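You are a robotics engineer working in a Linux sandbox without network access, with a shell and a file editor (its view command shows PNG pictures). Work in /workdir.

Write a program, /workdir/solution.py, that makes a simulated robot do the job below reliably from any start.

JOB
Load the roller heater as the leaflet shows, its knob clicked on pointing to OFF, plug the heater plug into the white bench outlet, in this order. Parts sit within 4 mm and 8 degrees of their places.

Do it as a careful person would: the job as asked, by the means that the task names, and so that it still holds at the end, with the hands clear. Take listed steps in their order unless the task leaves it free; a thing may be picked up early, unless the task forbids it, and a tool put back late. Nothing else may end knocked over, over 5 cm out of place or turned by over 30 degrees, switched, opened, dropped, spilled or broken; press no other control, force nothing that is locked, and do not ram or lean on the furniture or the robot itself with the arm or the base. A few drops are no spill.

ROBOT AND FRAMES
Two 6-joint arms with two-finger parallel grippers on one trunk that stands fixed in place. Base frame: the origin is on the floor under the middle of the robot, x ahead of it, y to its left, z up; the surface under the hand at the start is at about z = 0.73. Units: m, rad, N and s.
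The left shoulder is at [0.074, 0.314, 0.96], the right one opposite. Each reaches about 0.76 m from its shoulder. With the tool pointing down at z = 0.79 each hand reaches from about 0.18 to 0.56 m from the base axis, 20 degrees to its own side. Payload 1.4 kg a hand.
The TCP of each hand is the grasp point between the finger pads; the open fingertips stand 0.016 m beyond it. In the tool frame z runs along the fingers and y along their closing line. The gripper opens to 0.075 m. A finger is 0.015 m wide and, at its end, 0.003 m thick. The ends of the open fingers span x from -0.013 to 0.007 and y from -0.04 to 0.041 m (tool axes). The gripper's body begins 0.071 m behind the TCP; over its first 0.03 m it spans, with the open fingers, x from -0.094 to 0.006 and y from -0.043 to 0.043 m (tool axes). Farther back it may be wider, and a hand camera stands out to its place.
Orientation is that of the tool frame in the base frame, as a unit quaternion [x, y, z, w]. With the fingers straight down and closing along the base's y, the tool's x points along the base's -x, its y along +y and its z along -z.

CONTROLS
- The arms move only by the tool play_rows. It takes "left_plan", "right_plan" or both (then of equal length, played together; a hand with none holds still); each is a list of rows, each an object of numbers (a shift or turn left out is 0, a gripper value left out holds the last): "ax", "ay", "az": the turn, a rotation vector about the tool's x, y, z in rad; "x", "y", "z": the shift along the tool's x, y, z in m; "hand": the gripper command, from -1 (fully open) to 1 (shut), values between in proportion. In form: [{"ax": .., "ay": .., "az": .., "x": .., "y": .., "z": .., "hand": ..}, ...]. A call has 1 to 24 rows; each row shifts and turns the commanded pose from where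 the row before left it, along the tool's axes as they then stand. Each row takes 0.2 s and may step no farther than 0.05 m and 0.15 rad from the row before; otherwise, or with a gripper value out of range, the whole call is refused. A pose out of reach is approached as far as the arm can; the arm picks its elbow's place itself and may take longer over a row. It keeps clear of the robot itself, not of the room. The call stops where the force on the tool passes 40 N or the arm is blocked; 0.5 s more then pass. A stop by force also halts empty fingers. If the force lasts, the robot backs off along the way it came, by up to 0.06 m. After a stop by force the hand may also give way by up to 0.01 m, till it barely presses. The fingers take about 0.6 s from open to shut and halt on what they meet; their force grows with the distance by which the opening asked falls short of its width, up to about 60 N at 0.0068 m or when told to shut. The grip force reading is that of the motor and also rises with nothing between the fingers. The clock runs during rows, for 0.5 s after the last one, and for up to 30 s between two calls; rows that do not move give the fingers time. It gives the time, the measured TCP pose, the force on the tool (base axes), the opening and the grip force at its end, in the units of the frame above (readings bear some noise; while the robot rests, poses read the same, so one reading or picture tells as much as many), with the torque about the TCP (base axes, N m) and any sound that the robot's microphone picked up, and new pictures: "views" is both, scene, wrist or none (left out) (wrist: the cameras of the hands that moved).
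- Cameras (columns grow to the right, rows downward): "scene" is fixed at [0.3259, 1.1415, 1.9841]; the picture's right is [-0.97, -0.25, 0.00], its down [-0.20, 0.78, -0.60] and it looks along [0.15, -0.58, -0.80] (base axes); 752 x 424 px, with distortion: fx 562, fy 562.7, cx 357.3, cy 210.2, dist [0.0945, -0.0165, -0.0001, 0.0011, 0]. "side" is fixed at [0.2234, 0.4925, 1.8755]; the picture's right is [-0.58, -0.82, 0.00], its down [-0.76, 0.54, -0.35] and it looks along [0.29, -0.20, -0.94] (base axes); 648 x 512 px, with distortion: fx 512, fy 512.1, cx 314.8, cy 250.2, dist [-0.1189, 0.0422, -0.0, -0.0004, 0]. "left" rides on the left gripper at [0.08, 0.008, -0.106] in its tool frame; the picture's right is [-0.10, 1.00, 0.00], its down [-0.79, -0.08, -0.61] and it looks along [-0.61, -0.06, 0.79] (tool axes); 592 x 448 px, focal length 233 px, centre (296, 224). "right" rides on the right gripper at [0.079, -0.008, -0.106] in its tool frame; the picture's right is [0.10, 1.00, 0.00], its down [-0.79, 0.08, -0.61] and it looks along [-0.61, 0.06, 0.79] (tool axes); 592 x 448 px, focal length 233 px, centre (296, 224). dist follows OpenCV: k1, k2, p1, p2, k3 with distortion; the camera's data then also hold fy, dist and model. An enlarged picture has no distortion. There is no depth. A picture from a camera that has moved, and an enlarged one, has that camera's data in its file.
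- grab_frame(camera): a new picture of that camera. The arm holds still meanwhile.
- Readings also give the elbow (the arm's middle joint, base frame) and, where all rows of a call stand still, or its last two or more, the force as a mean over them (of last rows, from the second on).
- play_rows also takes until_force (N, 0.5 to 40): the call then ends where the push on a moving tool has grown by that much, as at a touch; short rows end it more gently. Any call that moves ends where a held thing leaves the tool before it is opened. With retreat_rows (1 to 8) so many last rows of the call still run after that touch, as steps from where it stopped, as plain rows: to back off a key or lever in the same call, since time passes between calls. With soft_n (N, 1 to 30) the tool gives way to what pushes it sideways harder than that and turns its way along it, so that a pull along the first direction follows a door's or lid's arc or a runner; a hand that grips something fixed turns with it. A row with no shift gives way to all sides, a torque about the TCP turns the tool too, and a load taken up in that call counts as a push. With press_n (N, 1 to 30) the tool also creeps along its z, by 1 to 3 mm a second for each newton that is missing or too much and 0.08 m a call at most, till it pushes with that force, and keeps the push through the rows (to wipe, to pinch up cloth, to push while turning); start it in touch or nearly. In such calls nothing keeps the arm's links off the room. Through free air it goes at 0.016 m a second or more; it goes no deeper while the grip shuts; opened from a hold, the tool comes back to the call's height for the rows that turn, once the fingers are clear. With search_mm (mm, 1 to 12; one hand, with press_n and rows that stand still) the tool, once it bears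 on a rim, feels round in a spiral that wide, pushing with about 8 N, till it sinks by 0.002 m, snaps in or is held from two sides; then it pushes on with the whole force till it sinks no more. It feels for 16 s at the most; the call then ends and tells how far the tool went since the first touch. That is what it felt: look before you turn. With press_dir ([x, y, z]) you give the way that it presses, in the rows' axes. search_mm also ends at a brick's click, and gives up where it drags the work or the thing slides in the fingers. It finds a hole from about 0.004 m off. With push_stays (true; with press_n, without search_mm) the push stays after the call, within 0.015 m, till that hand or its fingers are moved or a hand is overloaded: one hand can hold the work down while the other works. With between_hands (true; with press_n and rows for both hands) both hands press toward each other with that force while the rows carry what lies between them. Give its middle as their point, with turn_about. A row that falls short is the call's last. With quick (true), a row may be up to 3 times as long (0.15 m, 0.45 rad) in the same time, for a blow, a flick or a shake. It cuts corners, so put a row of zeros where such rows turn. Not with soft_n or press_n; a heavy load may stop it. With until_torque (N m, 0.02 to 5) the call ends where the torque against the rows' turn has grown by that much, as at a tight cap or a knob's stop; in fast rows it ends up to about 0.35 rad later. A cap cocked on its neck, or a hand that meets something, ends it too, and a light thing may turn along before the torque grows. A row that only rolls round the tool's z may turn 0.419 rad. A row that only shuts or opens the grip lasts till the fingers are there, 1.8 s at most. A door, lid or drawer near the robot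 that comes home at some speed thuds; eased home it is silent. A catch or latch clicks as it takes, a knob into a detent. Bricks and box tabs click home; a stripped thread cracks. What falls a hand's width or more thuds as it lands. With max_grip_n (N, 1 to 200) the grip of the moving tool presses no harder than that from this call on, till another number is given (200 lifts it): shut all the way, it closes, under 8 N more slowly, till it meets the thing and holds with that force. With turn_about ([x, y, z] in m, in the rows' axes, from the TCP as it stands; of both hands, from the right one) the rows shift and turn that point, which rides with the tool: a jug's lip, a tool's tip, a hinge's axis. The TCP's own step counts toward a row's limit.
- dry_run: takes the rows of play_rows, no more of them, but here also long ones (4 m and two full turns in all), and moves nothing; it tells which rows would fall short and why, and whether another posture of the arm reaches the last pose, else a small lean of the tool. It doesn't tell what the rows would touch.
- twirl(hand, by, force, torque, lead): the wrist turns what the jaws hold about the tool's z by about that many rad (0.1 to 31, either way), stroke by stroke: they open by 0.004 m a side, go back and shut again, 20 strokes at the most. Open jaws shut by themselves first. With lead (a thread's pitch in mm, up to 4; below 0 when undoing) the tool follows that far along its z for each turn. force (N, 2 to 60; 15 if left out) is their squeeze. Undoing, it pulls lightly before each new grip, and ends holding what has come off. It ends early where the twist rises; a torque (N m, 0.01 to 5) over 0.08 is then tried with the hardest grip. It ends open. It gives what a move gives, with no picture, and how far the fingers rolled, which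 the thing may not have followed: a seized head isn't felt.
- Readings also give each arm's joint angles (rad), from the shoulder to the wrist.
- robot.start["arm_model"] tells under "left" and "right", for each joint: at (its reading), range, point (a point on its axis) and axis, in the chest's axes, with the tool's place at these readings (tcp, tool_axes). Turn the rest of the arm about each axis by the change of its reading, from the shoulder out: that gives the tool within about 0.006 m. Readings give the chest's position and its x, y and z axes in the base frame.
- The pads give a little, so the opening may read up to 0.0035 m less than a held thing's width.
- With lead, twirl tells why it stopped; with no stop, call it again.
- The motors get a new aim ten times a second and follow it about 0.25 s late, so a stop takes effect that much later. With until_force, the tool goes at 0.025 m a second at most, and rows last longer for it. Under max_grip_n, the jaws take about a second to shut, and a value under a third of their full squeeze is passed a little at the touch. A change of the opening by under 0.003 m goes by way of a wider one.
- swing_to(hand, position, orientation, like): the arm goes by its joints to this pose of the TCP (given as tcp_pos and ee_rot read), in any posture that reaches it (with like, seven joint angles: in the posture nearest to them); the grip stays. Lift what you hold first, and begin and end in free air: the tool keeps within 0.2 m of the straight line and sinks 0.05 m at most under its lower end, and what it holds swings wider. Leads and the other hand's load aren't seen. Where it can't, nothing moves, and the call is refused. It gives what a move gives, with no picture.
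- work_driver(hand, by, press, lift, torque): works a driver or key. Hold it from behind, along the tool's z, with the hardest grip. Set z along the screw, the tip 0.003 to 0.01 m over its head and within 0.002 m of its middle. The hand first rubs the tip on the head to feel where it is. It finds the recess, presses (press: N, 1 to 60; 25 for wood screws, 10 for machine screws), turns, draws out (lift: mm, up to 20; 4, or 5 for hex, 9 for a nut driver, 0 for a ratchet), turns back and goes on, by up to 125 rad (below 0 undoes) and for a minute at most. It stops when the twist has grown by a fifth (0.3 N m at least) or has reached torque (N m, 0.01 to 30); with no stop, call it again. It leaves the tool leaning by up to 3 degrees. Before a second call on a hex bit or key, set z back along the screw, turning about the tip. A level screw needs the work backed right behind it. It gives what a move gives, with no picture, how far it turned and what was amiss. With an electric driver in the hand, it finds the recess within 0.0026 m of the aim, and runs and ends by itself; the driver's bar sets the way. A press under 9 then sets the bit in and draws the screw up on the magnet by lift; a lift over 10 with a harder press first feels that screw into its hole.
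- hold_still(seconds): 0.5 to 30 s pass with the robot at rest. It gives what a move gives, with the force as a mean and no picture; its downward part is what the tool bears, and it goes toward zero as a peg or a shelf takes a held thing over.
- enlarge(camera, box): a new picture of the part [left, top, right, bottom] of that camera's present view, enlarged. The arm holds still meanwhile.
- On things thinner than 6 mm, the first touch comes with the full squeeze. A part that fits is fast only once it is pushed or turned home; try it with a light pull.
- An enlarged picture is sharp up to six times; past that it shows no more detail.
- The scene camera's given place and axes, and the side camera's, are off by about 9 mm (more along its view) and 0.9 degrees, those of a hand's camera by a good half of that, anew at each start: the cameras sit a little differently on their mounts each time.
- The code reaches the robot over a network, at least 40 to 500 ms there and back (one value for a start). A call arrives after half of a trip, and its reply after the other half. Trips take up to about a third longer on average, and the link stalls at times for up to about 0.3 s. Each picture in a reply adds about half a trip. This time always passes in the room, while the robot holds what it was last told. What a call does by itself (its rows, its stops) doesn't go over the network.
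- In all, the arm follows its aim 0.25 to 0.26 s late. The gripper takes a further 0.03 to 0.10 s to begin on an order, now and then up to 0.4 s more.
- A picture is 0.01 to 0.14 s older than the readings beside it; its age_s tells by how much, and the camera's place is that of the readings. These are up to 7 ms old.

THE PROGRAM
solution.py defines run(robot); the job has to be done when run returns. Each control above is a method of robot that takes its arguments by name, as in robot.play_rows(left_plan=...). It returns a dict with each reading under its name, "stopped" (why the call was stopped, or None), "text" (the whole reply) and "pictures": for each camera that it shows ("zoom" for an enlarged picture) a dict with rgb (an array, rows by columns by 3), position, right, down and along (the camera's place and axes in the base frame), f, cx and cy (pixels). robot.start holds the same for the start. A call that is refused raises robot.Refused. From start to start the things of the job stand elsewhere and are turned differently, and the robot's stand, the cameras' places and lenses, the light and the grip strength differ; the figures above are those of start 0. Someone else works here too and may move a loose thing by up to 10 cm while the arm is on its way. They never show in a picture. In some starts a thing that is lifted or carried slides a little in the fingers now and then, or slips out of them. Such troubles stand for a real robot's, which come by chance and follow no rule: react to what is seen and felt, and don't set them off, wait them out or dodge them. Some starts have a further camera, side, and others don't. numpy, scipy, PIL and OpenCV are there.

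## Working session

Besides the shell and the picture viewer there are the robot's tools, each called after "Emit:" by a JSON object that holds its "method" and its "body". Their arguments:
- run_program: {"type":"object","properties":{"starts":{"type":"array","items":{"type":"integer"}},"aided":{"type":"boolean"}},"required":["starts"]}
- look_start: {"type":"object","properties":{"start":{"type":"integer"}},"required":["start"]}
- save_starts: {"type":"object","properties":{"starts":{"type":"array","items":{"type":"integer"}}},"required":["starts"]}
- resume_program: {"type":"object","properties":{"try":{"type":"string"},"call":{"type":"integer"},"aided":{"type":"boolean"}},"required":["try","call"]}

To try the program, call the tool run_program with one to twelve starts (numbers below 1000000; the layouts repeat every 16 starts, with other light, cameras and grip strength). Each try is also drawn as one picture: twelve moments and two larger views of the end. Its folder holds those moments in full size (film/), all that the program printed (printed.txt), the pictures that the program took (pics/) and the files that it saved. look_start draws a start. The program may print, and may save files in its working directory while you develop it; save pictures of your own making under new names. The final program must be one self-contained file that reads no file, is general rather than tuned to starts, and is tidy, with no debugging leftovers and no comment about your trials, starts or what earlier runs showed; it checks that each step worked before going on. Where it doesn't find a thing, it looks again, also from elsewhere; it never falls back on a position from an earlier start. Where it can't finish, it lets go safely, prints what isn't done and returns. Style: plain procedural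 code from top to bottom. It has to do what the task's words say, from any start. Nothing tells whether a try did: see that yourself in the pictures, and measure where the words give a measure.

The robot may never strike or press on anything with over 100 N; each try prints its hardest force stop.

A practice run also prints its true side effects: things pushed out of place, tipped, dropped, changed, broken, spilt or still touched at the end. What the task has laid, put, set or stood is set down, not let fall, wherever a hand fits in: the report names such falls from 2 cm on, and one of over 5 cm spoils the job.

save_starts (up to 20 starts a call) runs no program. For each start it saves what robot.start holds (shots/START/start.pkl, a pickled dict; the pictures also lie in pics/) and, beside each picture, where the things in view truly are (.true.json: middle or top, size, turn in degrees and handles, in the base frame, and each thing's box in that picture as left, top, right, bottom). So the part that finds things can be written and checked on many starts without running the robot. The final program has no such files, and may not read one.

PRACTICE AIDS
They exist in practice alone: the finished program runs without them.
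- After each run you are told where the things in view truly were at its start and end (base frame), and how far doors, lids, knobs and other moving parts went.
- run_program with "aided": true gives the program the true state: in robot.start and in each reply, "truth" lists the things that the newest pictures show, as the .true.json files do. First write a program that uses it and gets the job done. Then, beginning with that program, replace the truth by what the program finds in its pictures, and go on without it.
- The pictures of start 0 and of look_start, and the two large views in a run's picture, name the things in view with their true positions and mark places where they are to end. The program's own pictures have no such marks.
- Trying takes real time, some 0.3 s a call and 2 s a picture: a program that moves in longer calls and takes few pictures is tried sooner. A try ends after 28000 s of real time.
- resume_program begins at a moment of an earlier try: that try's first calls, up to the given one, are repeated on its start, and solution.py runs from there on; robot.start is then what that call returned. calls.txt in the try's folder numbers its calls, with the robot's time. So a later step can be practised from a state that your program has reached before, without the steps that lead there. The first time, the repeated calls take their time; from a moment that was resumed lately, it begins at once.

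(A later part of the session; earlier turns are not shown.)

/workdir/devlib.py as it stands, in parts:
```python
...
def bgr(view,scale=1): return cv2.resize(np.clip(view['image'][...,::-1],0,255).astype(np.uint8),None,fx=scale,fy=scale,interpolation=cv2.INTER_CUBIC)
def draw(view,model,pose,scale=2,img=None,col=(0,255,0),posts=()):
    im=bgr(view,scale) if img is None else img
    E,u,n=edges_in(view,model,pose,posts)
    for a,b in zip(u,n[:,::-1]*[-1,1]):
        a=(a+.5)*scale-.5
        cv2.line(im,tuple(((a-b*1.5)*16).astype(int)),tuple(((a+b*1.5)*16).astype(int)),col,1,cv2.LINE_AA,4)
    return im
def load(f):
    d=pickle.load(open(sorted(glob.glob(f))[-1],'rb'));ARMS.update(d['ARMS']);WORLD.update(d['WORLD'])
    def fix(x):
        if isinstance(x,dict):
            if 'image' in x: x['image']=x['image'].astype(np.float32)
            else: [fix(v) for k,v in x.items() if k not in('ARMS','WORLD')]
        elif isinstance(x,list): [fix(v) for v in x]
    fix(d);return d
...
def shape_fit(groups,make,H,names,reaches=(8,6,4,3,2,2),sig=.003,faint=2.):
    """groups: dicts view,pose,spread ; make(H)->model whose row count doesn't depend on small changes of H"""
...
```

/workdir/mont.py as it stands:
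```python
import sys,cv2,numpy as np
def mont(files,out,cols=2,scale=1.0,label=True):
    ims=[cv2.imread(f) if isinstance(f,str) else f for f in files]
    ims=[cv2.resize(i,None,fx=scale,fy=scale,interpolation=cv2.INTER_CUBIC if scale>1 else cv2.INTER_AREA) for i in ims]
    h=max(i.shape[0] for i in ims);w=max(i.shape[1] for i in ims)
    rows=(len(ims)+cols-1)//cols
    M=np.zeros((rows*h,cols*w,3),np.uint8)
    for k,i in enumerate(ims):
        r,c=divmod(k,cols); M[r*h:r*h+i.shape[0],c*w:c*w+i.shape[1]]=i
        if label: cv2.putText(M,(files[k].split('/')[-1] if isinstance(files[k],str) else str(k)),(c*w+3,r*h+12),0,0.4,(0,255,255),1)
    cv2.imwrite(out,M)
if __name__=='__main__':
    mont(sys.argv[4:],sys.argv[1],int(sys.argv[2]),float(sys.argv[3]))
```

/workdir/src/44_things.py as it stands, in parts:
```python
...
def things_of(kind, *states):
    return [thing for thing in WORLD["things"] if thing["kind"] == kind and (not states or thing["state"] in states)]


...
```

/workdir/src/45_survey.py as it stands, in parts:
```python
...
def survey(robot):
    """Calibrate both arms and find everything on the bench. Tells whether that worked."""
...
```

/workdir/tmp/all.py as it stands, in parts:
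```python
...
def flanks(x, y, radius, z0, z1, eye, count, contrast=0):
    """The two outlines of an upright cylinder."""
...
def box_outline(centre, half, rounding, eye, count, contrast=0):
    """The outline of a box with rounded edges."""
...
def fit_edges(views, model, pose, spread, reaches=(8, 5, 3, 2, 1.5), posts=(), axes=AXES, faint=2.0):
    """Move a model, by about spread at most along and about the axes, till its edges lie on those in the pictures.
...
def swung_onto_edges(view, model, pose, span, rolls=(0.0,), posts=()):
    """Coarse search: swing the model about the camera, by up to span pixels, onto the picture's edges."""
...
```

Emit:
{"method": "run_program", "body": {"starts": [0,1,3,4,5,6,7,8,10,14]}}

```text
start 0: the program ran to its end; ended at 379 s after 153 calls; force stops 0; side effects: none; picture: runs/010_start0/film.png
truly, at the start (base frame, m): large heated roller middle [0.477, 0.337, 0.761], turned -142.0 degrees; large heated roller middle [0.433, 0.075, 0.761], turned -24.0 degrees; large heated roller middle [0.508, 0.097, 0.761], turned -69.0 degrees; large heated roller middle [0.436, -0.225, 0.761], turned 172.0 degrees; medium heated roller middle [0.479, -0.094, 0.761], turned 158.0 degrees; medium heated roller middle [0.441, 0.292, 0.761], turned 103.0 degrees; medium heated roller middle [0.376, 0.279, 0.761], turned 64.0 degrees; medium heated roller middle [0.454, 0.406, 0.761], turned -67.0 degrees; small heated roller middle [0.417, 0.215, 0.761], turned -25.0 degrees; small heated roller middle [0.397, -0.074, 0.761], turned -104.0 degrees; small heated roller middle [0.34, 0.004, 0.761], turned -75.0 degrees; small heated roller middle [0.335, -0.125, 0.761], turned 124.0 degrees; small heated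 roller middle [0.365, 0.099, 0.761], turned 174.0 degrees; roller pin pot middle [0.486, 0.692, 0.752], turned 125.0 degrees; clear roller cover middle [0.648, 0.608, 0.779], turned -100.0 degrees; heat knob middle [0.381, 0.443, 0.739], turned 22.0 degrees
truly, at the end (base frame, m): large heated roller middle [0.477, 0.337, 0.761], turned -142.0 degrees; large heated roller middle [0.433, 0.075, 0.761], turned -24.0 degrees; large heated roller middle [0.508, 0.097, 0.761], turned -69.0 degrees; large heated roller middle [0.436, -0.225, 0.761], turned 172.0 degrees; medium heated roller middle [0.479, -0.094, 0.761], turned 158.0 degrees; medium heated roller middle [0.441, 0.292, 0.761], turned 103.0 degrees; medium heated roller middle [0.376, 0.279, 0.761], turned 64.0 degrees; medium heated roller middle [0.454, 0.406, 0.761], turned -67.0 degrees; small heated roller middle [0.417, 0.215, 0.761], turned -25.0 degrees; small heated roller middle [0.397, -0.074, 0.761], turned -104.0 degrees; small heated roller middle [0.34, 0.004, 0.761], turned -75.0 degrees; small heated roller middle [0.335, -0.125, 0.761], turned 124.0 degrees; small heated roller middle [0.365, 0.099, 0.761], turned 174.0 degrees; roller pin pot middle [0.486, 0.692, 0.752], turned 125.0 degrees; clear roller cover middle [0.648, 0.608, 0.779], turned -100.0 degrees; heat knob middle [0.381, 0.443, 0.739], turned 22.0 degrees

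start 1: the program ran to its end; ended at 108 s after 56 calls; force stops 0; side effects: none; picture: runs/010_start1/film.png
truly, at the start (base frame, m): large heated roller middle [0.33, 0.051, 0.761], turned 64.0 degrees; large heated roller middle [0.377, -0.134, 0.761], turned 84.0 degrees; large heated roller middle [0.713, 0.347, 0.761], turned -117.0 degrees; large heated roller middle [0.297, -0.083, 0.761], turned -55.0 degrees; medium heated roller middle [0.513, -0.08, 0.761], turned -48.0 degrees; medium heated roller middle [0.737, 0.131, 0.761], turned 143.0 degrees; medium heated roller middle [0.447, 0.154, 0.761], turned -94.0 degrees; medium heated roller middle [0.389, 0.265, 0.761], turned -14.0 degrees; small heated roller middle [0.367, 0.118, 0.761], turned 38.0 degrees; small heated roller middle [0.517, 0.13, 0.761], turned 170.0 degrees; small heated roller middle [0.441, 0.387, 0.761], turned 1.0 degrees; small heated roller middle [0.494, 0.025, 0.761], turned -97.0 degrees; small heated roller middle [0.356, 0.313, 0.761], turned 96.0 degrees; roller pin pot middle [0.408, 0.491, 0.752], turned -127.0 degrees; clear roller cover middle [0.621, 0.697, 0.779], turned -93.0 degrees; heat knob middle [0.457, 0.444, 0.739], turned 51.0 degrees
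truly, at the end (base frame, m): large heated roller middle [0.33, 0.051, 0.761], turned 64.0 degrees; large heated roller middle [0.377, -0.134, 0.761], turned 84.0 degrees; large heated roller middle [0.713, 0.347, 0.761], turned -117.0 degrees; large heated roller middle [0.297, -0.083, 0.761], turned -55.0 degrees; medium heated roller middle [0.513, -0.08, 0.761], turned -48.0 degrees; medium heated roller middle [0.737, 0.131, 0.761], turned 143.0 degrees; medium heated roller middle [0.447, 0.154, 0.761], turned -94.0 degrees; medium heated roller middle [0.389, 0.265, 0.761], turned -14.0 degrees; small heated roller middle [0.367, 0.118, 0.761], turned 38.0 degrees; small heated roller middle [0.517, 0.13, 0.761], turned 170.0 degrees; small heated roller middle [0.441, 0.387, 0.761], turned 1.0 degrees; small heated roller middle [0.494, 0.025, 0.761], turned -97.0 degrees; small heated roller middle [0.356, 0.313, 0.761], turned 96.0 degrees; roller pin pot middle [0.408, 0.491, 0.752], turned -127.0 degrees; clear roller cover middle [0.621, 0.697, 0.779], turned -93.0 degrees; heat knob middle [0.457, 0.444, 0.739], turned 51.0 degrees

start 3: the program ran to its end; ended at 254 s after 117 calls; force stops 0; side effects: none; picture: runs/010_start3/film.png
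truly, at the start (base frame, m): large heated roller middle [0.35, 0.126, 0.761], turned -117.0 degrees; large heated roller middle [0.405, 0.067, 0.761], turned 56.0 degrees; large heated roller middle [0.37, 0.195, 0.761], turned 131.0 degrees; large heated roller middle [0.287, -0.008, 0.761], turned 176.0 degrees; medium heated roller middle [0.395, -0.063, 0.761], turned 141.0 degrees; medium heated roller middle [0.379, 0.439, 0.761], turned 35.0 degrees; medium heated roller middle [0.324, -0.092, 0.761], turned -119.0 degrees; medium heated roller middle [0.469, 0.021, 0.761], turned -147.0 degrees; small heated roller middle [0.476, -0.219, 0.761], turned 164.0 degrees; small heated roller middle [0.335, 0.039, 0.761], turned 67.0 degrees; small heated roller middle [0.344, 0.261, 0.761], turned 77.0 degrees; small heated roller middle [0.264, 0.054, 0.761], turned -21.0 degrees; small heated roller middle [0.428, -0.007, 0.761], turned -108.0 degrees; roller pin pot middle [0.423, 0.714, 0.752], turned -158.0 degrees; clear roller cover middle [0.576, 0.754, 0.779], turned 135.0 degrees; heat knob middle [0.523, 0.553, 0.739], turned -62.0 degrees
truly, at the end (base frame, m): large heated roller middle [0.35, 0.126, 0.761], turned -117.0 degrees; large heated roller middle [0.405, 0.067, 0.761], turned 56.0 degrees; large heated roller middle [0.37, 0.195, 0.761], turned 131.0 degrees; large heated roller middle [0.287, -0.008, 0.761], turned 176.0 degrees; medium heated roller middle [0.395, -0.063, 0.761], turned 141.0 degrees; medium heated roller middle [0.379, 0.439, 0.761], turned 35.0 degrees; medium heated roller middle [0.324, -0.092, 0.761], turned -119.0 degrees; medium heated roller middle [0.469, 0.021, 0.761], turned -147.0 degrees; small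 heated roller middle [0.476, -0.219, 0.761], turned 164.0 degrees; small heated roller middle [0.335, 0.039, 0.761], turned 67.0 degrees; small heated roller middle [0.344, 0.261, 0.761], turned 77.0 degrees; small heated roller middle [0.264, 0.054, 0.761], turned -21.0 degrees; small heated roller middle [0.428, -0.007, 0.761], turned -108.0 degrees; roller pin pot middle [0.423, 0.714, 0.752], turned -158.0 degrees; clear roller cover middle [0.576, 0.754, 0.779], turned 135.0 degrees; heat knob middle [0.523, 0.553, 0.739], turned -62.0 degrees

start 4: the program ran to its end; ended at 185 s after 84 calls; force stops 0; side effects: none; picture: runs/010_start4/film.png
truly, at the start (base frame, m): large heated roller middle [0.375, 0.026, 0.761], turned -83.0 degrees; large heated roller middle [0.445, -0.233, 0.761], turned -51.0 degrees; large heated roller middle [0.312, -0.118, 0.761], turned -77.0 degrees; large heated roller middle [0.462, -0.085, 0.761], turned 112.0 degrees; medium heated roller middle [0.437, 0.097, 0.761], turned 95.0 degrees; medium heated roller middle [0.513, 0.07, 0.761], turned -110.0 degrees; medium heated roller middle [0.764, 0.182, 0.761], turned 42.0 degrees; medium heated roller middle [0.455, 0.228, 0.761], turned 167.0 degrees; small heated roller middle [0.444, 0.339, 0.761], turned -112.0 degrees; small heated roller middle [0.367, 0.136, 0.761], turned -93.0 degrees; small heated roller middle [0.496, -0.033, 0.761], turned 26.0 degrees; small heated roller middle [0.61, -0.225, 0.761], turned 69.0 degrees; small heated roller middle [0.485, -0.173, 0.761], turned 76.0 degrees; roller pin pot middle [0.455, 0.437, 0.752], turned -82.0 degrees; clear roller cover middle [0.647, 0.623, 0.779], turned -100.0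 degrees; heat knob middle [0.434, 0.583, 0.739], turned 161.0 degrees
truly, at the end (base frame, m): large heated roller middle [0.375, 0.026, 0.761], turned -83.0 degrees; large heated roller middle [0.445, -0.233, 0.761], turned -51.0 degrees; large heated roller middle [0.312, -0.118, 0.761], turned -77.0 degrees; large heated roller middle [0.462, -0.085, 0.761], turned 112.0 degrees; medium heated roller middle [0.437, 0.097, 0.761], turned 95.0 degrees; medium heated roller middle [0.513, 0.07, 0.761], turned -110.0 degrees; medium heated roller middle [0.764, 0.182, 0.761], turned 42.0 degrees; medium heated roller middle [0.455, 0.228, 0.761], turned 167.0 degrees; small heated roller middle [0.444, 0.339, 0.761], turned -112.0 degrees; small heated roller middle [0.367, 0.136, 0.761], turned -93.0 degrees; small heated roller middle [0.496, -0.033, 0.761], turned 26.0 degrees; small heated roller middle [0.61, -0.225, 0.761], turned 69.0 degrees; small heated roller middle [0.485, -0.173, 0.761], turned 76.0 degrees; roller pin pot middle [0.455, 0.437, 0.752], turned -82.0 degrees; clear roller cover middle [0.647, 0.623, 0.779], turned -100.0 degrees; heat knob middle [0.434, 0.583, 0.739], turned 161.0 degrees

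start 5: the program ran to its end; ended at 148 s after 61 calls; force stops 0; side effects: none; picture: runs/010_start5/film.png
truly, at the start (base frame, m): large heated roller middle [0.381, 0.25, 0.761], turned -34.0 degrees; large heated roller middle [0.412, -0.173, 0.761], turned -62.0 degrees; large heated roller middle [0.719, 0.15, 0.761], turned -103.0 degrees; large heated roller middle [0.362, -0.049, 0.761], turned -24.0 degrees; medium heated roller middle [0.494, 0.031, 0.761], turned -172.0 degrees; medium heated roller middle [0.44, 0.309, 0.761], turned -7.0 degrees; medium heated roller middle [0.289, 0.129, 0.761], turned -162.0 degrees; medium heated roller middle [0.4, 0.028, 0.761], turned -22.0 degrees; small heated roller middle [0.394, 0.352, 0.761], turned 170.0 degrees; small heated roller middle [0.47, -0.259, 0.761], turned 161.0 degrees; small heated roller middle [0.357, 0.19, 0.761], turned 43.0 degrees; small heated roller middle [0.321, -0.172, 0.761], turned -38.0 degrees; small heated roller middle [0.564, -0.257, 0.761], turned -40.0 degrees; roller pin pot middle [0.498, 0.527, 0.752], turned 145.0 degrees; clear roller cover middle [0.607, 0.651, 0.779], turned 132.0 degrees; heat knob middle [0.454, 0.449, 0.739], turned -20.0 degrees
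truly, at the end (base frame, m): large heated roller middle [0.381, 0.25, 0.761], turned -34.0 degrees; large heated roller middle [0.412, -0.173, 0.761], turned -62.0 degrees; large heated roller middle [0.719, 0.15, 0.761], turned -103.0 degrees; large heated roller middle [0.362, -0.049, 0.761], turned -24.0 degrees; medium heated roller middle [0.494, 0.031, 0.761], turned -172.0 degrees; medium heated roller middle [0.44, 0.309, 0.761], turned -7.0 degrees; medium heated roller middle [0.289, 0.129, 0.761], turned -162.0 degrees; medium heated roller middle [0.4, 0.028, 0.761], turned -22.0 degrees; small heated roller middle [0.394, 0.352, 0.761], turned 170.0 degrees; small heated roller middle [0.47, -0.259, 0.761], turned 161.0 degrees; small heated roller middle [0.357, 0.19, 0.761], turned 43.0 degrees; small heated roller middle [0.321, -0.172, 0.761], turned -38.0 degrees; small heated roller middle [0.564, -0.257, 0.761], turned -40.0 degrees; roller pin pot middle [0.498, 0.527, 0.752], turned 145.0 degrees; clear roller cover middle [0.607, 0.651, 0.779], turned 132.0 degrees; heat knob middle [0.454, 0.449, 0.739], turned -20.0 degrees

start 6: the program ran to its end; ended at 101 s after 56 calls; force stops 0; side effects: none; picture: runs/010_start6/film.png
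truly, at the start (base frame, m): large heated roller middle [0.401, -0.078, 0.761], turned -87.0 degrees; large heated roller middle [0.379, -0.211, 0.761], turned -6.0 degrees; large heated roller middle [0.436, 0.313, 0.761], turned 99.0 degrees; large heated roller middle [0.427, -0.288, 0.761], turned -38.0 degrees; medium heated roller middle [0.522, -0.032, 0.761], turned -27.0 degrees; medium heated roller middle [0.396, 0.187, 0.761], turned 124.0 degrees; medium heated roller middle [0.46, -0.137, 0.761], turned 66.0 degrees; medium heated roller middle [0.322, -0.138, 0.761], turned -36.0 degrees; small heated roller middle [0.523, -0.114, 0.761], turned -20.0 degrees; small heated roller middle [0.695, 0.02, 0.761], turned -124.0 degrees; small heated roller middle [0.484, -0.208, 0.761], turned 125.0 degrees; small heated roller middle [0.445, 0.039, 0.761], turned -169.0 degrees; small heated roller middle [0.573, -0.285, 0.761], turned 35.0 degrees; roller pin pot middle [0.512, 0.431, 0.752], turned 147.0 degrees; clear roller cover middle [0.646, 0.557, 0.779], turned -98.0 degrees; heat knob middle [0.461, 0.384, 0.739], turned -126.0 degrees
truly, at the end (base frame, m): large heated roller middle [0.401, -0.078, 0.761], turned -87.0 degrees; large heated roller middle [0.379, -0.211, 0.761], turned -6.0 degrees; large heated roller middle [0.436, 0.313, 0.761], turned 99.0 degrees; large heated roller middle [0.427, -0.288, 0.761], turned -38.0 degrees; medium heated roller middle [0.522, -0.032, 0.761], turned -27.0 degrees; medium heated roller middle [0.396, 0.187, 0.761], turned 124.0 degrees; medium heated roller middle [0.46, -0.137, 0.761], turned 66.0 degrees; medium heated roller middle [0.322, -0.138, 0.761], turned -36.0 degrees; small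 heated roller middle [0.523, -0.114, 0.761], turned -20.0 degrees; small heated roller middle [0.695, 0.02, 0.761], turned -124.0 degrees; small heated roller middle [0.484, -0.208, 0.761], turned 125.0 degrees; small heated roller middle [0.445, 0.039, 0.761], turned -169.0 degrees; small heated roller middle [0.573, -0.285, 0.761], turned 35.0 degrees; roller pin pot middle [0.512, 0.431, 0.752], turned 147.0 degrees; clear roller cover middle [0.646, 0.557, 0.779], turned -98.0 degrees; heat knob middle [0.461, 0.384, 0.739], turned -126.0 degrees

start 7: the program ran to its end; ended at 179 s after 78 calls; force stops 0; side effects: none; picture: runs/010_start7/film.png
truly, at the start (base frame, m): large heated roller middle [0.378, 0.239, 0.761], turned 96.0 degrees; large heated roller middle [0.397, 0.166, 0.761], turned 124.0 degrees; large heated roller middle [0.518, 0.016, 0.761], turned 27.0 degrees; large heated roller middle [0.502, -0.215, 0.761], turned 153.0 degrees; medium heated roller middle [0.378, 0.073, 0.761], turned -1.0 degrees; medium heated roller middle [0.432, 0.043, 0.761], turned -63.0 degrees; medium heated roller middle [0.419, -0.099, 0.761], turned 129.0 degrees; medium heated roller middle [0.441, 0.42, 0.761], turned -33.0 degrees; small heated roller middle [0.423, -0.186, 0.761], turned 52.0 degrees; small heated roller middle [0.484, -0.087, 0.761], turned 170.0 degrees; small heated roller middle [0.465, -0.008, 0.761], turned -65.0 degrees; small heated roller middle [0.424, -0.033, 0.761], turned 118.0 degrees; small heated roller middle [0.384, -0.262, 0.761], turned -89.0 degrees; roller pin pot middle [0.574, 0.446, 0.752], turned -94.0 degrees; clear roller cover middle [0.651, 0.64, 0.779], turned -83.0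 degrees; heat knob middle [0.484, 0.378, 0.739], turned -112.0 degrees
truly, at the end (base frame, m): large heated roller middle [0.378, 0.239, 0.761], turned 96.0 degrees; large heated roller middle [0.397, 0.166, 0.761], turned 124.0 degrees; large heated roller middle [0.518, 0.016, 0.761], turned 27.0 degrees; large heated roller middle [0.502, -0.215, 0.761], turned 153.0 degrees; medium heated roller middle [0.378, 0.073, 0.761], turned -1.0 degrees; medium heated roller middle [0.432, 0.043, 0.761], turned -63.0 degrees; medium heated roller middle [0.419, -0.099, 0.761], turned 129.0 degrees; medium heated roller middle [0.441, 0.42, 0.761], turned -33.0 degrees; small heated roller middle [0.423, -0.186, 0.761], turned 52.0 degrees; small heated roller middle [0.484, -0.087, 0.761], turned 170.0 degrees; small heated roller middle [0.465, -0.008, 0.761], turned -65.0 degrees; small heated roller middle [0.424, -0.033, 0.761], turned 118.0 degrees; small heated roller middle [0.384, -0.262, 0.761], turned -89.0 degrees; roller pin pot middle [0.574, 0.446, 0.752], turned -94.0 degrees; clear roller cover middle [0.651, 0.64, 0.779], turned -83.0 degrees; heat knob middle [0.484, 0.378, 0.739], turned -112.0 degrees

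start 8: the program ran to its end; ended at 112 s after 58 calls; force stops 0; side effects: none; picture: runs/010_start8/film.png
truly, at the start (base frame, m): large heated roller middle [0.459, 0.346, 0.761], turned 177.0 degrees; large heated roller middle [0.402, 0.06, 0.761], turned 6.0 degrees; large heated roller middle [0.687, 0.092, 0.761], turned 43.0 degrees; large heated roller middle [0.511, 0.048, 0.761], turned -140.0 degrees; medium heated roller middle [0.685, -0.169, 0.761], turned 67.0 degrees; medium heated roller middle [0.39, -0.086, 0.761], turned 54.0 degrees; medium heated roller middle [0.361, -0.156, 0.761], turned -59.0 degrees; medium heated roller middle [0.505, 0.417, 0.761], turned -25.0 degrees; small heated roller middle [0.481, -0.036, 0.761], turned -66.0 degrees; small heated roller middle [0.423, 0.127, 0.761], turned -8.0 degrees; small heated roller middle [0.388, 0.258, 0.761], turned 16.0 degrees; small heated roller middle [0.44, -0.198, 0.761], turned -159.0 degrees; small heated roller middle [0.436, 0.229, 0.761], turned -37.0 degrees; roller pin pot middle [0.457, 0.454, 0.752], turned 116.0 degrees; clear roller cover middle [0.568, 0.66, 0.779], turned -92.0 degrees; heat knob middle [0.385, 0.362, 0.739], turned 123.0 degrees
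truly, at the end (base frame, m): large heated roller middle [0.459, 0.346, 0.761], turned 177.0 degrees; large heated roller middle [0.402, 0.06, 0.761], turned 6.0 degrees; large heated roller middle [0.687, 0.092, 0.761], turned 43.0 degrees; large heated roller middle [0.511, 0.048, 0.761], turned -140.0 degrees; medium heated roller middle [0.685, -0.169, 0.761], turned 67.0 degrees; medium heated roller middle [0.39, -0.086, 0.761], turned 54.0 degrees; medium heated roller middle [0.361, -0.156, 0.761], turned -59.0 degrees; medium heated roller middle [0.505, 0.417, 0.761], turned -25.0 degrees; small heated roller middle [0.481, -0.036, 0.761], turned -66.0 degrees; small heated roller middle [0.423, 0.127, 0.761], turned -8.0 degrees; small heated roller middle [0.388, 0.258, 0.761], turned 16.0 degrees; small heated roller middle [0.44, -0.198, 0.761], turned -159.0 degrees; small heated roller middle [0.436, 0.229, 0.761], turned -37.0 degrees; roller pin pot middle [0.457, 0.454, 0.752], turned 116.0 degrees; clear roller cover middle [0.568, 0.66, 0.779], turned -92.0 degrees; heat knob middle [0.385, 0.362, 0.739], turned 123.0 degrees

start 10: the program ran to its end; ended at 259 s after 122 calls; force stops 0; side effects: none; picture: runs/010_start10/film.png
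truly, at the start (base frame, m): large heated roller middle [0.361, -0.018, 0.761], turned -80.0 degrees; large heated roller middle [0.679, -0.143, 0.761], turned -29.0 degrees; large heated roller middle [0.513, 0.138, 0.761], turned -86.0 degrees; large heated roller middle [0.29, -0.078, 0.761], turned 144.0 degrees; medium heated roller middle [0.365, -0.157, 0.761], turned 72.0 degrees; medium heated roller middle [0.739, 0.278, 0.761], turned 134.0 degrees; medium heated roller middle [0.404, 0.309, 0.761], turned 17.0 degrees; medium heated roller middle [0.413, 0.233, 0.761], turned -7.0 degrees; small heated roller middle [0.461, 0.075, 0.761], turned 6.0 degrees; small heated roller middle [0.292, 0.066, 0.761], turned -112.0 degrees; small heated roller middle [0.488, -0.088, 0.761], turned -100.0 degrees; small heated roller middle [0.456, -0.017, 0.761], turned -102.0 degrees; small heated roller middle [0.466, 0.172, 0.761], turned -158.0 degrees; roller pin pot middle [0.391, 0.478, 0.752], turned -118.0 degrees; clear roller cover middle [0.585, 0.77, 0.779], turned -98.0 degrees; heat knob middle [0.416, 0.409, 0.739], turned -53.0 degrees
truly, at the end (base frame, m): large heated roller middle [0.361, -0.018, 0.761], turned -80.0 degrees; large heated roller middle [0.679, -0.143, 0.761], turned -29.0 degrees; large heated roller middle [0.513, 0.138, 0.761], turned -86.0 degrees; large heated roller middle [0.29, -0.078, 0.761], turned 144.0 degrees; medium heated roller middle [0.365, -0.157, 0.761], turned 72.0 degrees; medium heated roller middle [0.739, 0.278, 0.761], turned 134.0 degrees; medium heated roller middle [0.404, 0.309, 0.761], turned 17.0 degrees; medium heated roller middle [0.413, 0.233, 0.761], turned -7.0 degrees; small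 heated roller middle [0.461, 0.075, 0.761], turned 6.0 degrees; small heated roller middle [0.292, 0.066, 0.761], turned -112.0 degrees; small heated roller middle [0.488, -0.088, 0.761], turned -100.0 degrees; small heated roller middle [0.456, -0.017, 0.761], turned -102.0 degrees; small heated roller middle [0.466, 0.172, 0.761], turned -158.0 degrees; roller pin pot middle [0.391, 0.478, 0.752], turned -118.0 degrees; clear roller cover middle [0.585, 0.77, 0.779], turned -98.0 degrees; heat knob middle [0.416, 0.409, 0.739], turned -53.0 degrees

start 14: the program ran to its end; ended at 293 s after 123 calls; force stops 0; side effects: none; picture: runs/010_start14/film.png
truly, at the start (base frame, m): large heated roller middle [0.449, -0.087, 0.761], turned -82.0 degrees; large heated roller middle [0.399, 0.068, 0.761], turned -102.0 degrees; large heated roller middle [0.441, 0.253, 0.761], turned -166.0 degrees; large heated roller middle [0.481, -0.173, 0.761], turned -21.0 degrees; medium heated roller middle [0.388, -0.284, 0.761], turned 45.0 degrees; medium heated roller middle [0.363, -0.062, 0.761], turned 136.0 degrees; medium heated roller middle [0.32, -0.17, 0.761], turned -4.0 degrees; medium heated roller middle [0.781, 0.141, 0.761], turned 104.0 degrees; small heated roller middle [0.395, -0.209, 0.761], turned 153.0 degrees; small heated roller middle [0.495, 0.062, 0.761], turned -77.0 degrees; small heated roller middle [0.598, -0.291, 0.761], turned 57.0 degrees; small heated roller middle [0.388, -0.113, 0.761], turned -109.0 degrees; small heated roller middle [0.402, 0.164, 0.761], turned -126.0 degrees; roller pin pot middle [0.457, 0.365, 0.752], turned 82.0 degrees; clear roller cover middle [0.605, 0.566, 0.779], turned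 -127.0 degrees; heat knob middle [0.44, 0.474, 0.739], turned 53.0 degrees
truly, at the end (base frame, m): large heated roller middle [0.449, -0.087, 0.761], turned -82.0 degrees; large heated roller middle [0.399, 0.068, 0.761], turned -102.0 degrees; large heated roller middle [0.441, 0.253, 0.761], turned -166.0 degrees; large heated roller middle [0.481, -0.173, 0.761], turned -21.0 degrees; medium heated roller middle [0.388, -0.284, 0.761], turned 45.0 degrees; medium heated roller middle [0.363, -0.062, 0.761], turned 136.0 degrees; medium heated roller middle [0.32, -0.17, 0.761], turned -4.0 degrees; medium heated roller middle [0.781, 0.141, 0.761], turned 104.0 degrees; small heated roller middle [0.395, -0.209, 0.761], turned 153.0 degrees; small heated roller middle [0.495, 0.062, 0.761], turned -77.0 degrees; small heated roller middle [0.598, -0.291, 0.761], turned 57.0 degrees; small heated roller middle [0.388, -0.113, 0.761], turned -109.0 degrees; small heated roller middle [0.402, 0.164, 0.761], turned -126.0 degrees; roller pin pot middle [0.457, 0.365, 0.752], turned 82.0 degrees; clear roller cover middle [0.605, 0.566, 0.779], turned -127.0 degrees; heat knob middle [0.44, 0.474, 0.739], turned 53.0 degrees
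```

```bash
cd /workdir; for d in runs/010_*; do echo "$d $(grep -c 'search' $d/log.txt) $(grep search $d/log.txt | head -1 | cut -c1-60) | $(grep ' survey ' $d/log.txt) | $(grep -c 'no way' $d/log.txt) $(grep -c Traceback $d/log.txt)"; done; cat > t2.py <<'E'
from devlib import *
ims=[]
for s in (0,3,7):
    for f in glob.glob(f'runs/010_start{s}/d*close.pkl'):
        d=load(f)
        ims+=[bgr(v)[::-1,::-1].copy() for v in d['close']['plug'] if v]
        print(s,[v is not None for v in d['close']['plug']+d['close']['outlet']])
mont(ims[:12],'tmp/a.png',4,.75)
E
python t2.py
```

```text
runs/010_start0 30  133.8 #60 c37 search ['cover'] left (0.38, 0.08) 25 |  327.7 #133 c63 survey False ['cover'] | 0 0
runs/010_start1 0  |  107.6 #56 c36 survey True [] | 0 0
runs/010_start10 30  107.2 #56 c38 search ['cover'] left (0.38, 0.08) 25 |  259.0 #122 c63 survey False ['cover'] | 0 0
runs/010_start14 30  117.5 #56 c33 search ['medium'] left (0.38, 0.08) 25 |  292.0 #123 c61 survey False ['medium'] | 0 0
runs/010_start3 16  111.5 #56 c38 search ['cover'] left (0.38, 0.08) 25 |  207.6 #96 c52 survey True [] | 0 0
runs/010_start4 12  105.3 #56 c35 search ['medium'] left (0.38, 0.08) 25 |  185.1 #84 c46 survey True [] | 0 0
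runs/010_start5 2  114.3 #56 c41 search ['plug'] left (0.38, 0.08) 25 |  147.4 #61 c43 survey True [] | 0 0
runs/010_start6 0  |  101.0 #56 c32 survey True [] | 0 0
runs/010_start7 0  |  117.2 #58 c35 survey True [] | 0 0
runs/010_start8 0  |  111.8 #58 c41 survey False [] | 0 0
0 [True, True, True, True, True, True, True, True, True]
3 [True, True, True, True, True, True, True, True, True]
7 [True, True, True, True, True, True, True, True, True]
```

View /workdir/tmp/a.png

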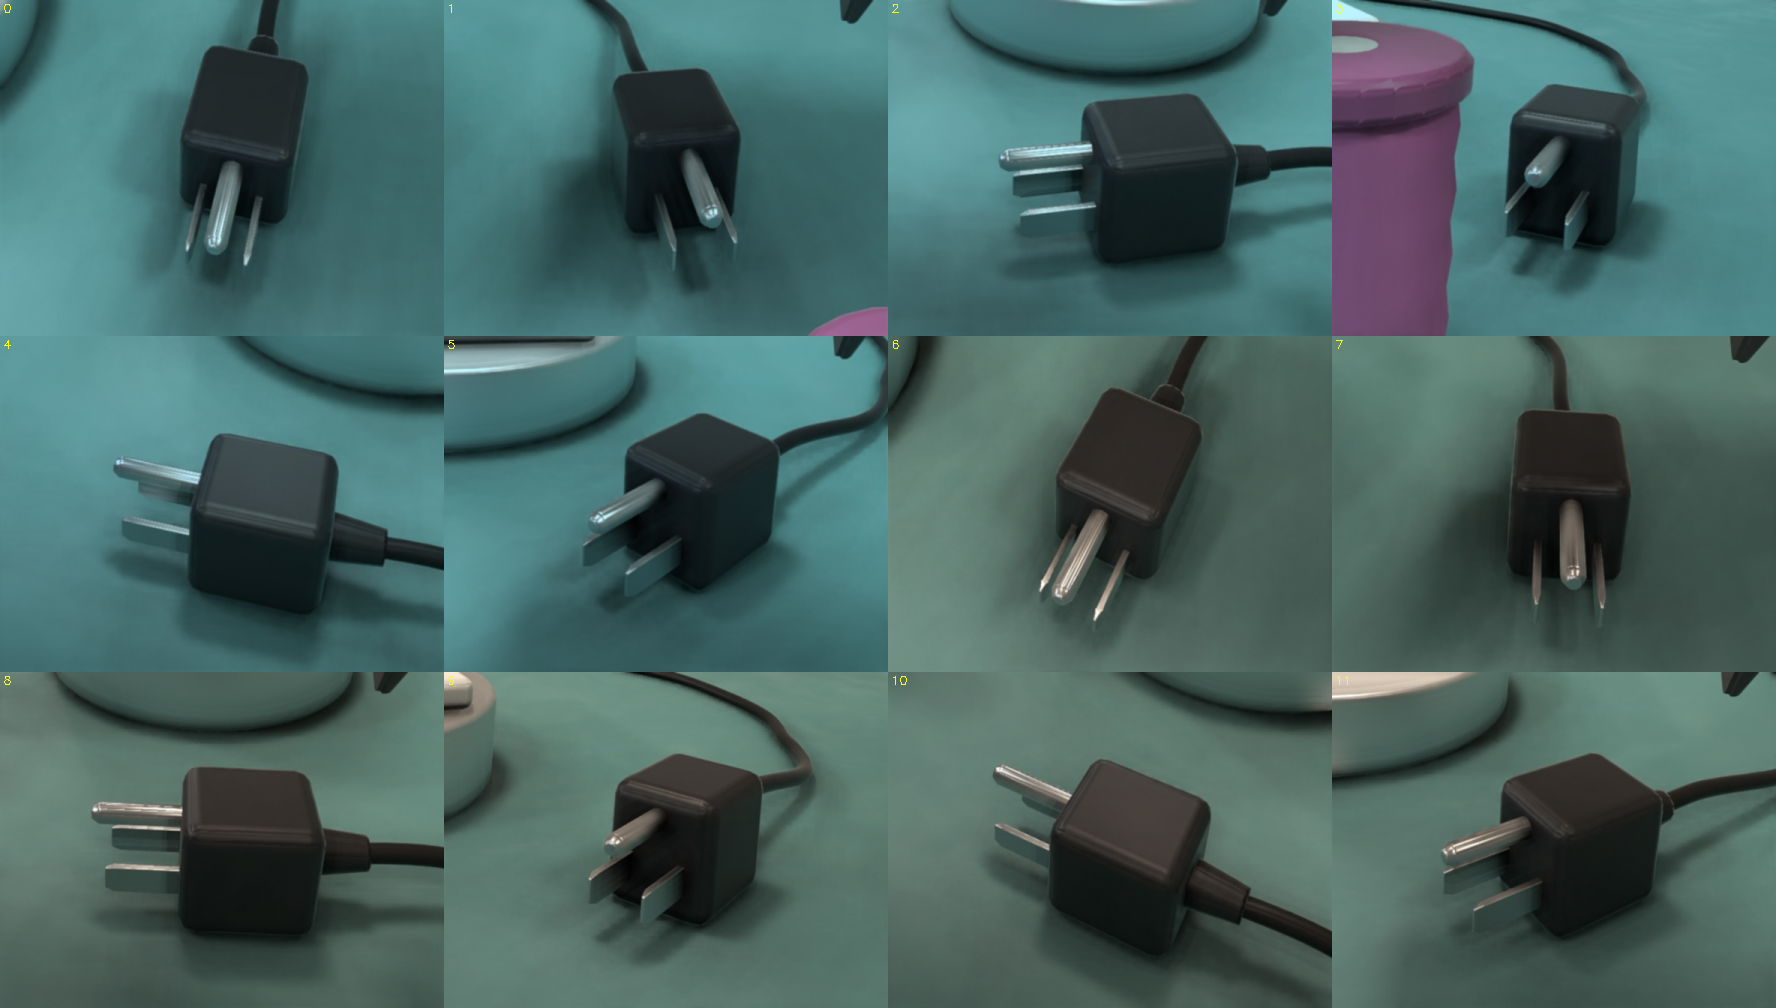

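```bash
cd /workdir; cat > t2.py <<'E'
from devlib import *
def make(H):
    def m(eye):
        r=[box_outline((H['bx'],0,H['z']),(H['x'],H['y'],H['z']),H['r'],eye,(10,10,10),1),flanks(.0079,0,H['pr'],-H['pl']+.002,-.001,eye,8)]
        r+=[box_outline((-.004,y,-H['bl']/2),(H['bw'],.0007,H['bl']/2),.0002,eye,(3,0,5)) for y in(-.00635,.00635)]
        r+=[flanks(H['bx'],0,H['cr'],2*H['z']+.003,2*H['z']+.009,eye,4,1)]
        return np.vstack(r)
    return m
H=dict(bx=0,x=.014,y=.0125,z=.015,r=.003,pr=.0024,pl=.021,bl=.016,bw=.0032,cr=.004)
G=[]
for s in (0,3,7):
    d=load(f'runs/010_start{s}/d*close.pkl');p0=things_of('plug')[0]['pose']
    for v in d['close']['plug']:
        p=swung_onto_edges(v,make(H),p0,40);p,sh,_=fit_edges([v],make(H),p,[.004,.004,.002,.01,.01,.1],(14,10,8,5,3,2));G.append(dict(view=v,pose=p,spread=[.005,.005,.001,5e-3,5e-3,.1]))
n=list(H);n.remove('pl');n.remove('cr')
H=shape_fit(G,make,H,n,(10,8,6,4,3,2,2,2))
print(np.array([g['pose'][2,3] for g in G]))
mont([draw(g['view'],make(H),g['pose'],1)[::-1,::-1].copy() for g in G[3:11]],'tmp/b.png',4,.8)
ims=[]
for s,i in ((0,8),(10,8),(14,11),(14,12),(4,11),(4,12)):
    d=load(f'runs/010_start{s}/d*survey.pkl');ims.append(bgr(d['views'][i])[::-1,::-1].copy())
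mont(ims,'tmp/a.png',3,1)
E
python t2.py; grep sight runs/010_start8/log.txt | tail -9
```

```text
[0.58 0.43 0.63 0.57 0.65 0.67 0.28 0.76 0.57 0.66 0.2  0.26 0.37 0.54 0.53 0.58 0.17 0.27] {'bx': 0.07, 'x': 13.73, 'y': 12.58, 'z': 14.83, 'r': 2.84, 'pr': 2.45, 'bl': 16.25, 'bw': 3.35}
[0.742 0.742 0.74  0.742 0.74  0.741 0.74  0.742 0.741 0.742 0.742 0.742 0.741 0.742 0.741 0.744 0.745 0.743]
  37.7 #18 c6 sight left False 0.8555 [-0.04 -0.8   0.62  5.79  0.86 -4.43]
  41.7 #20 c6 sight left False 0.882 [-1.21 -1.62 -1.24 -1.84  4.05 -1.68]
  45.2 #22 c7 sight left False 0.9063 [ 0.26  0.97  0.32  4.34 -0.2  -2.94]
  48.9 #24 c7 sight left False 0.7457 [-0.42  0.21  0.26  1.96  4.91  4.39]
  78.3 #40 c11 sight right True 0.1966 [ 18.67  -3.18  16.02  34.99 -41.14 -24.95]
  84.8 #44 c13 sight right True 0.3606 [ 18.42   6.9   20.11  42.49  -7.76 -34.67]
  89.9 #46 c15 sight right True 0.2811 [ 12.89  -8.27  14.71  31.87 -37.73 -49.25]
  94.0 #48 c18 sight right True 0.8066 [  4.42  27.27  29.64  95.42 -37.54 -35.73]
  99.2 #50 c20 sight right True 0.7882 [-4.96 -0.32 -2.65  3.91  4.76  0.68]
```

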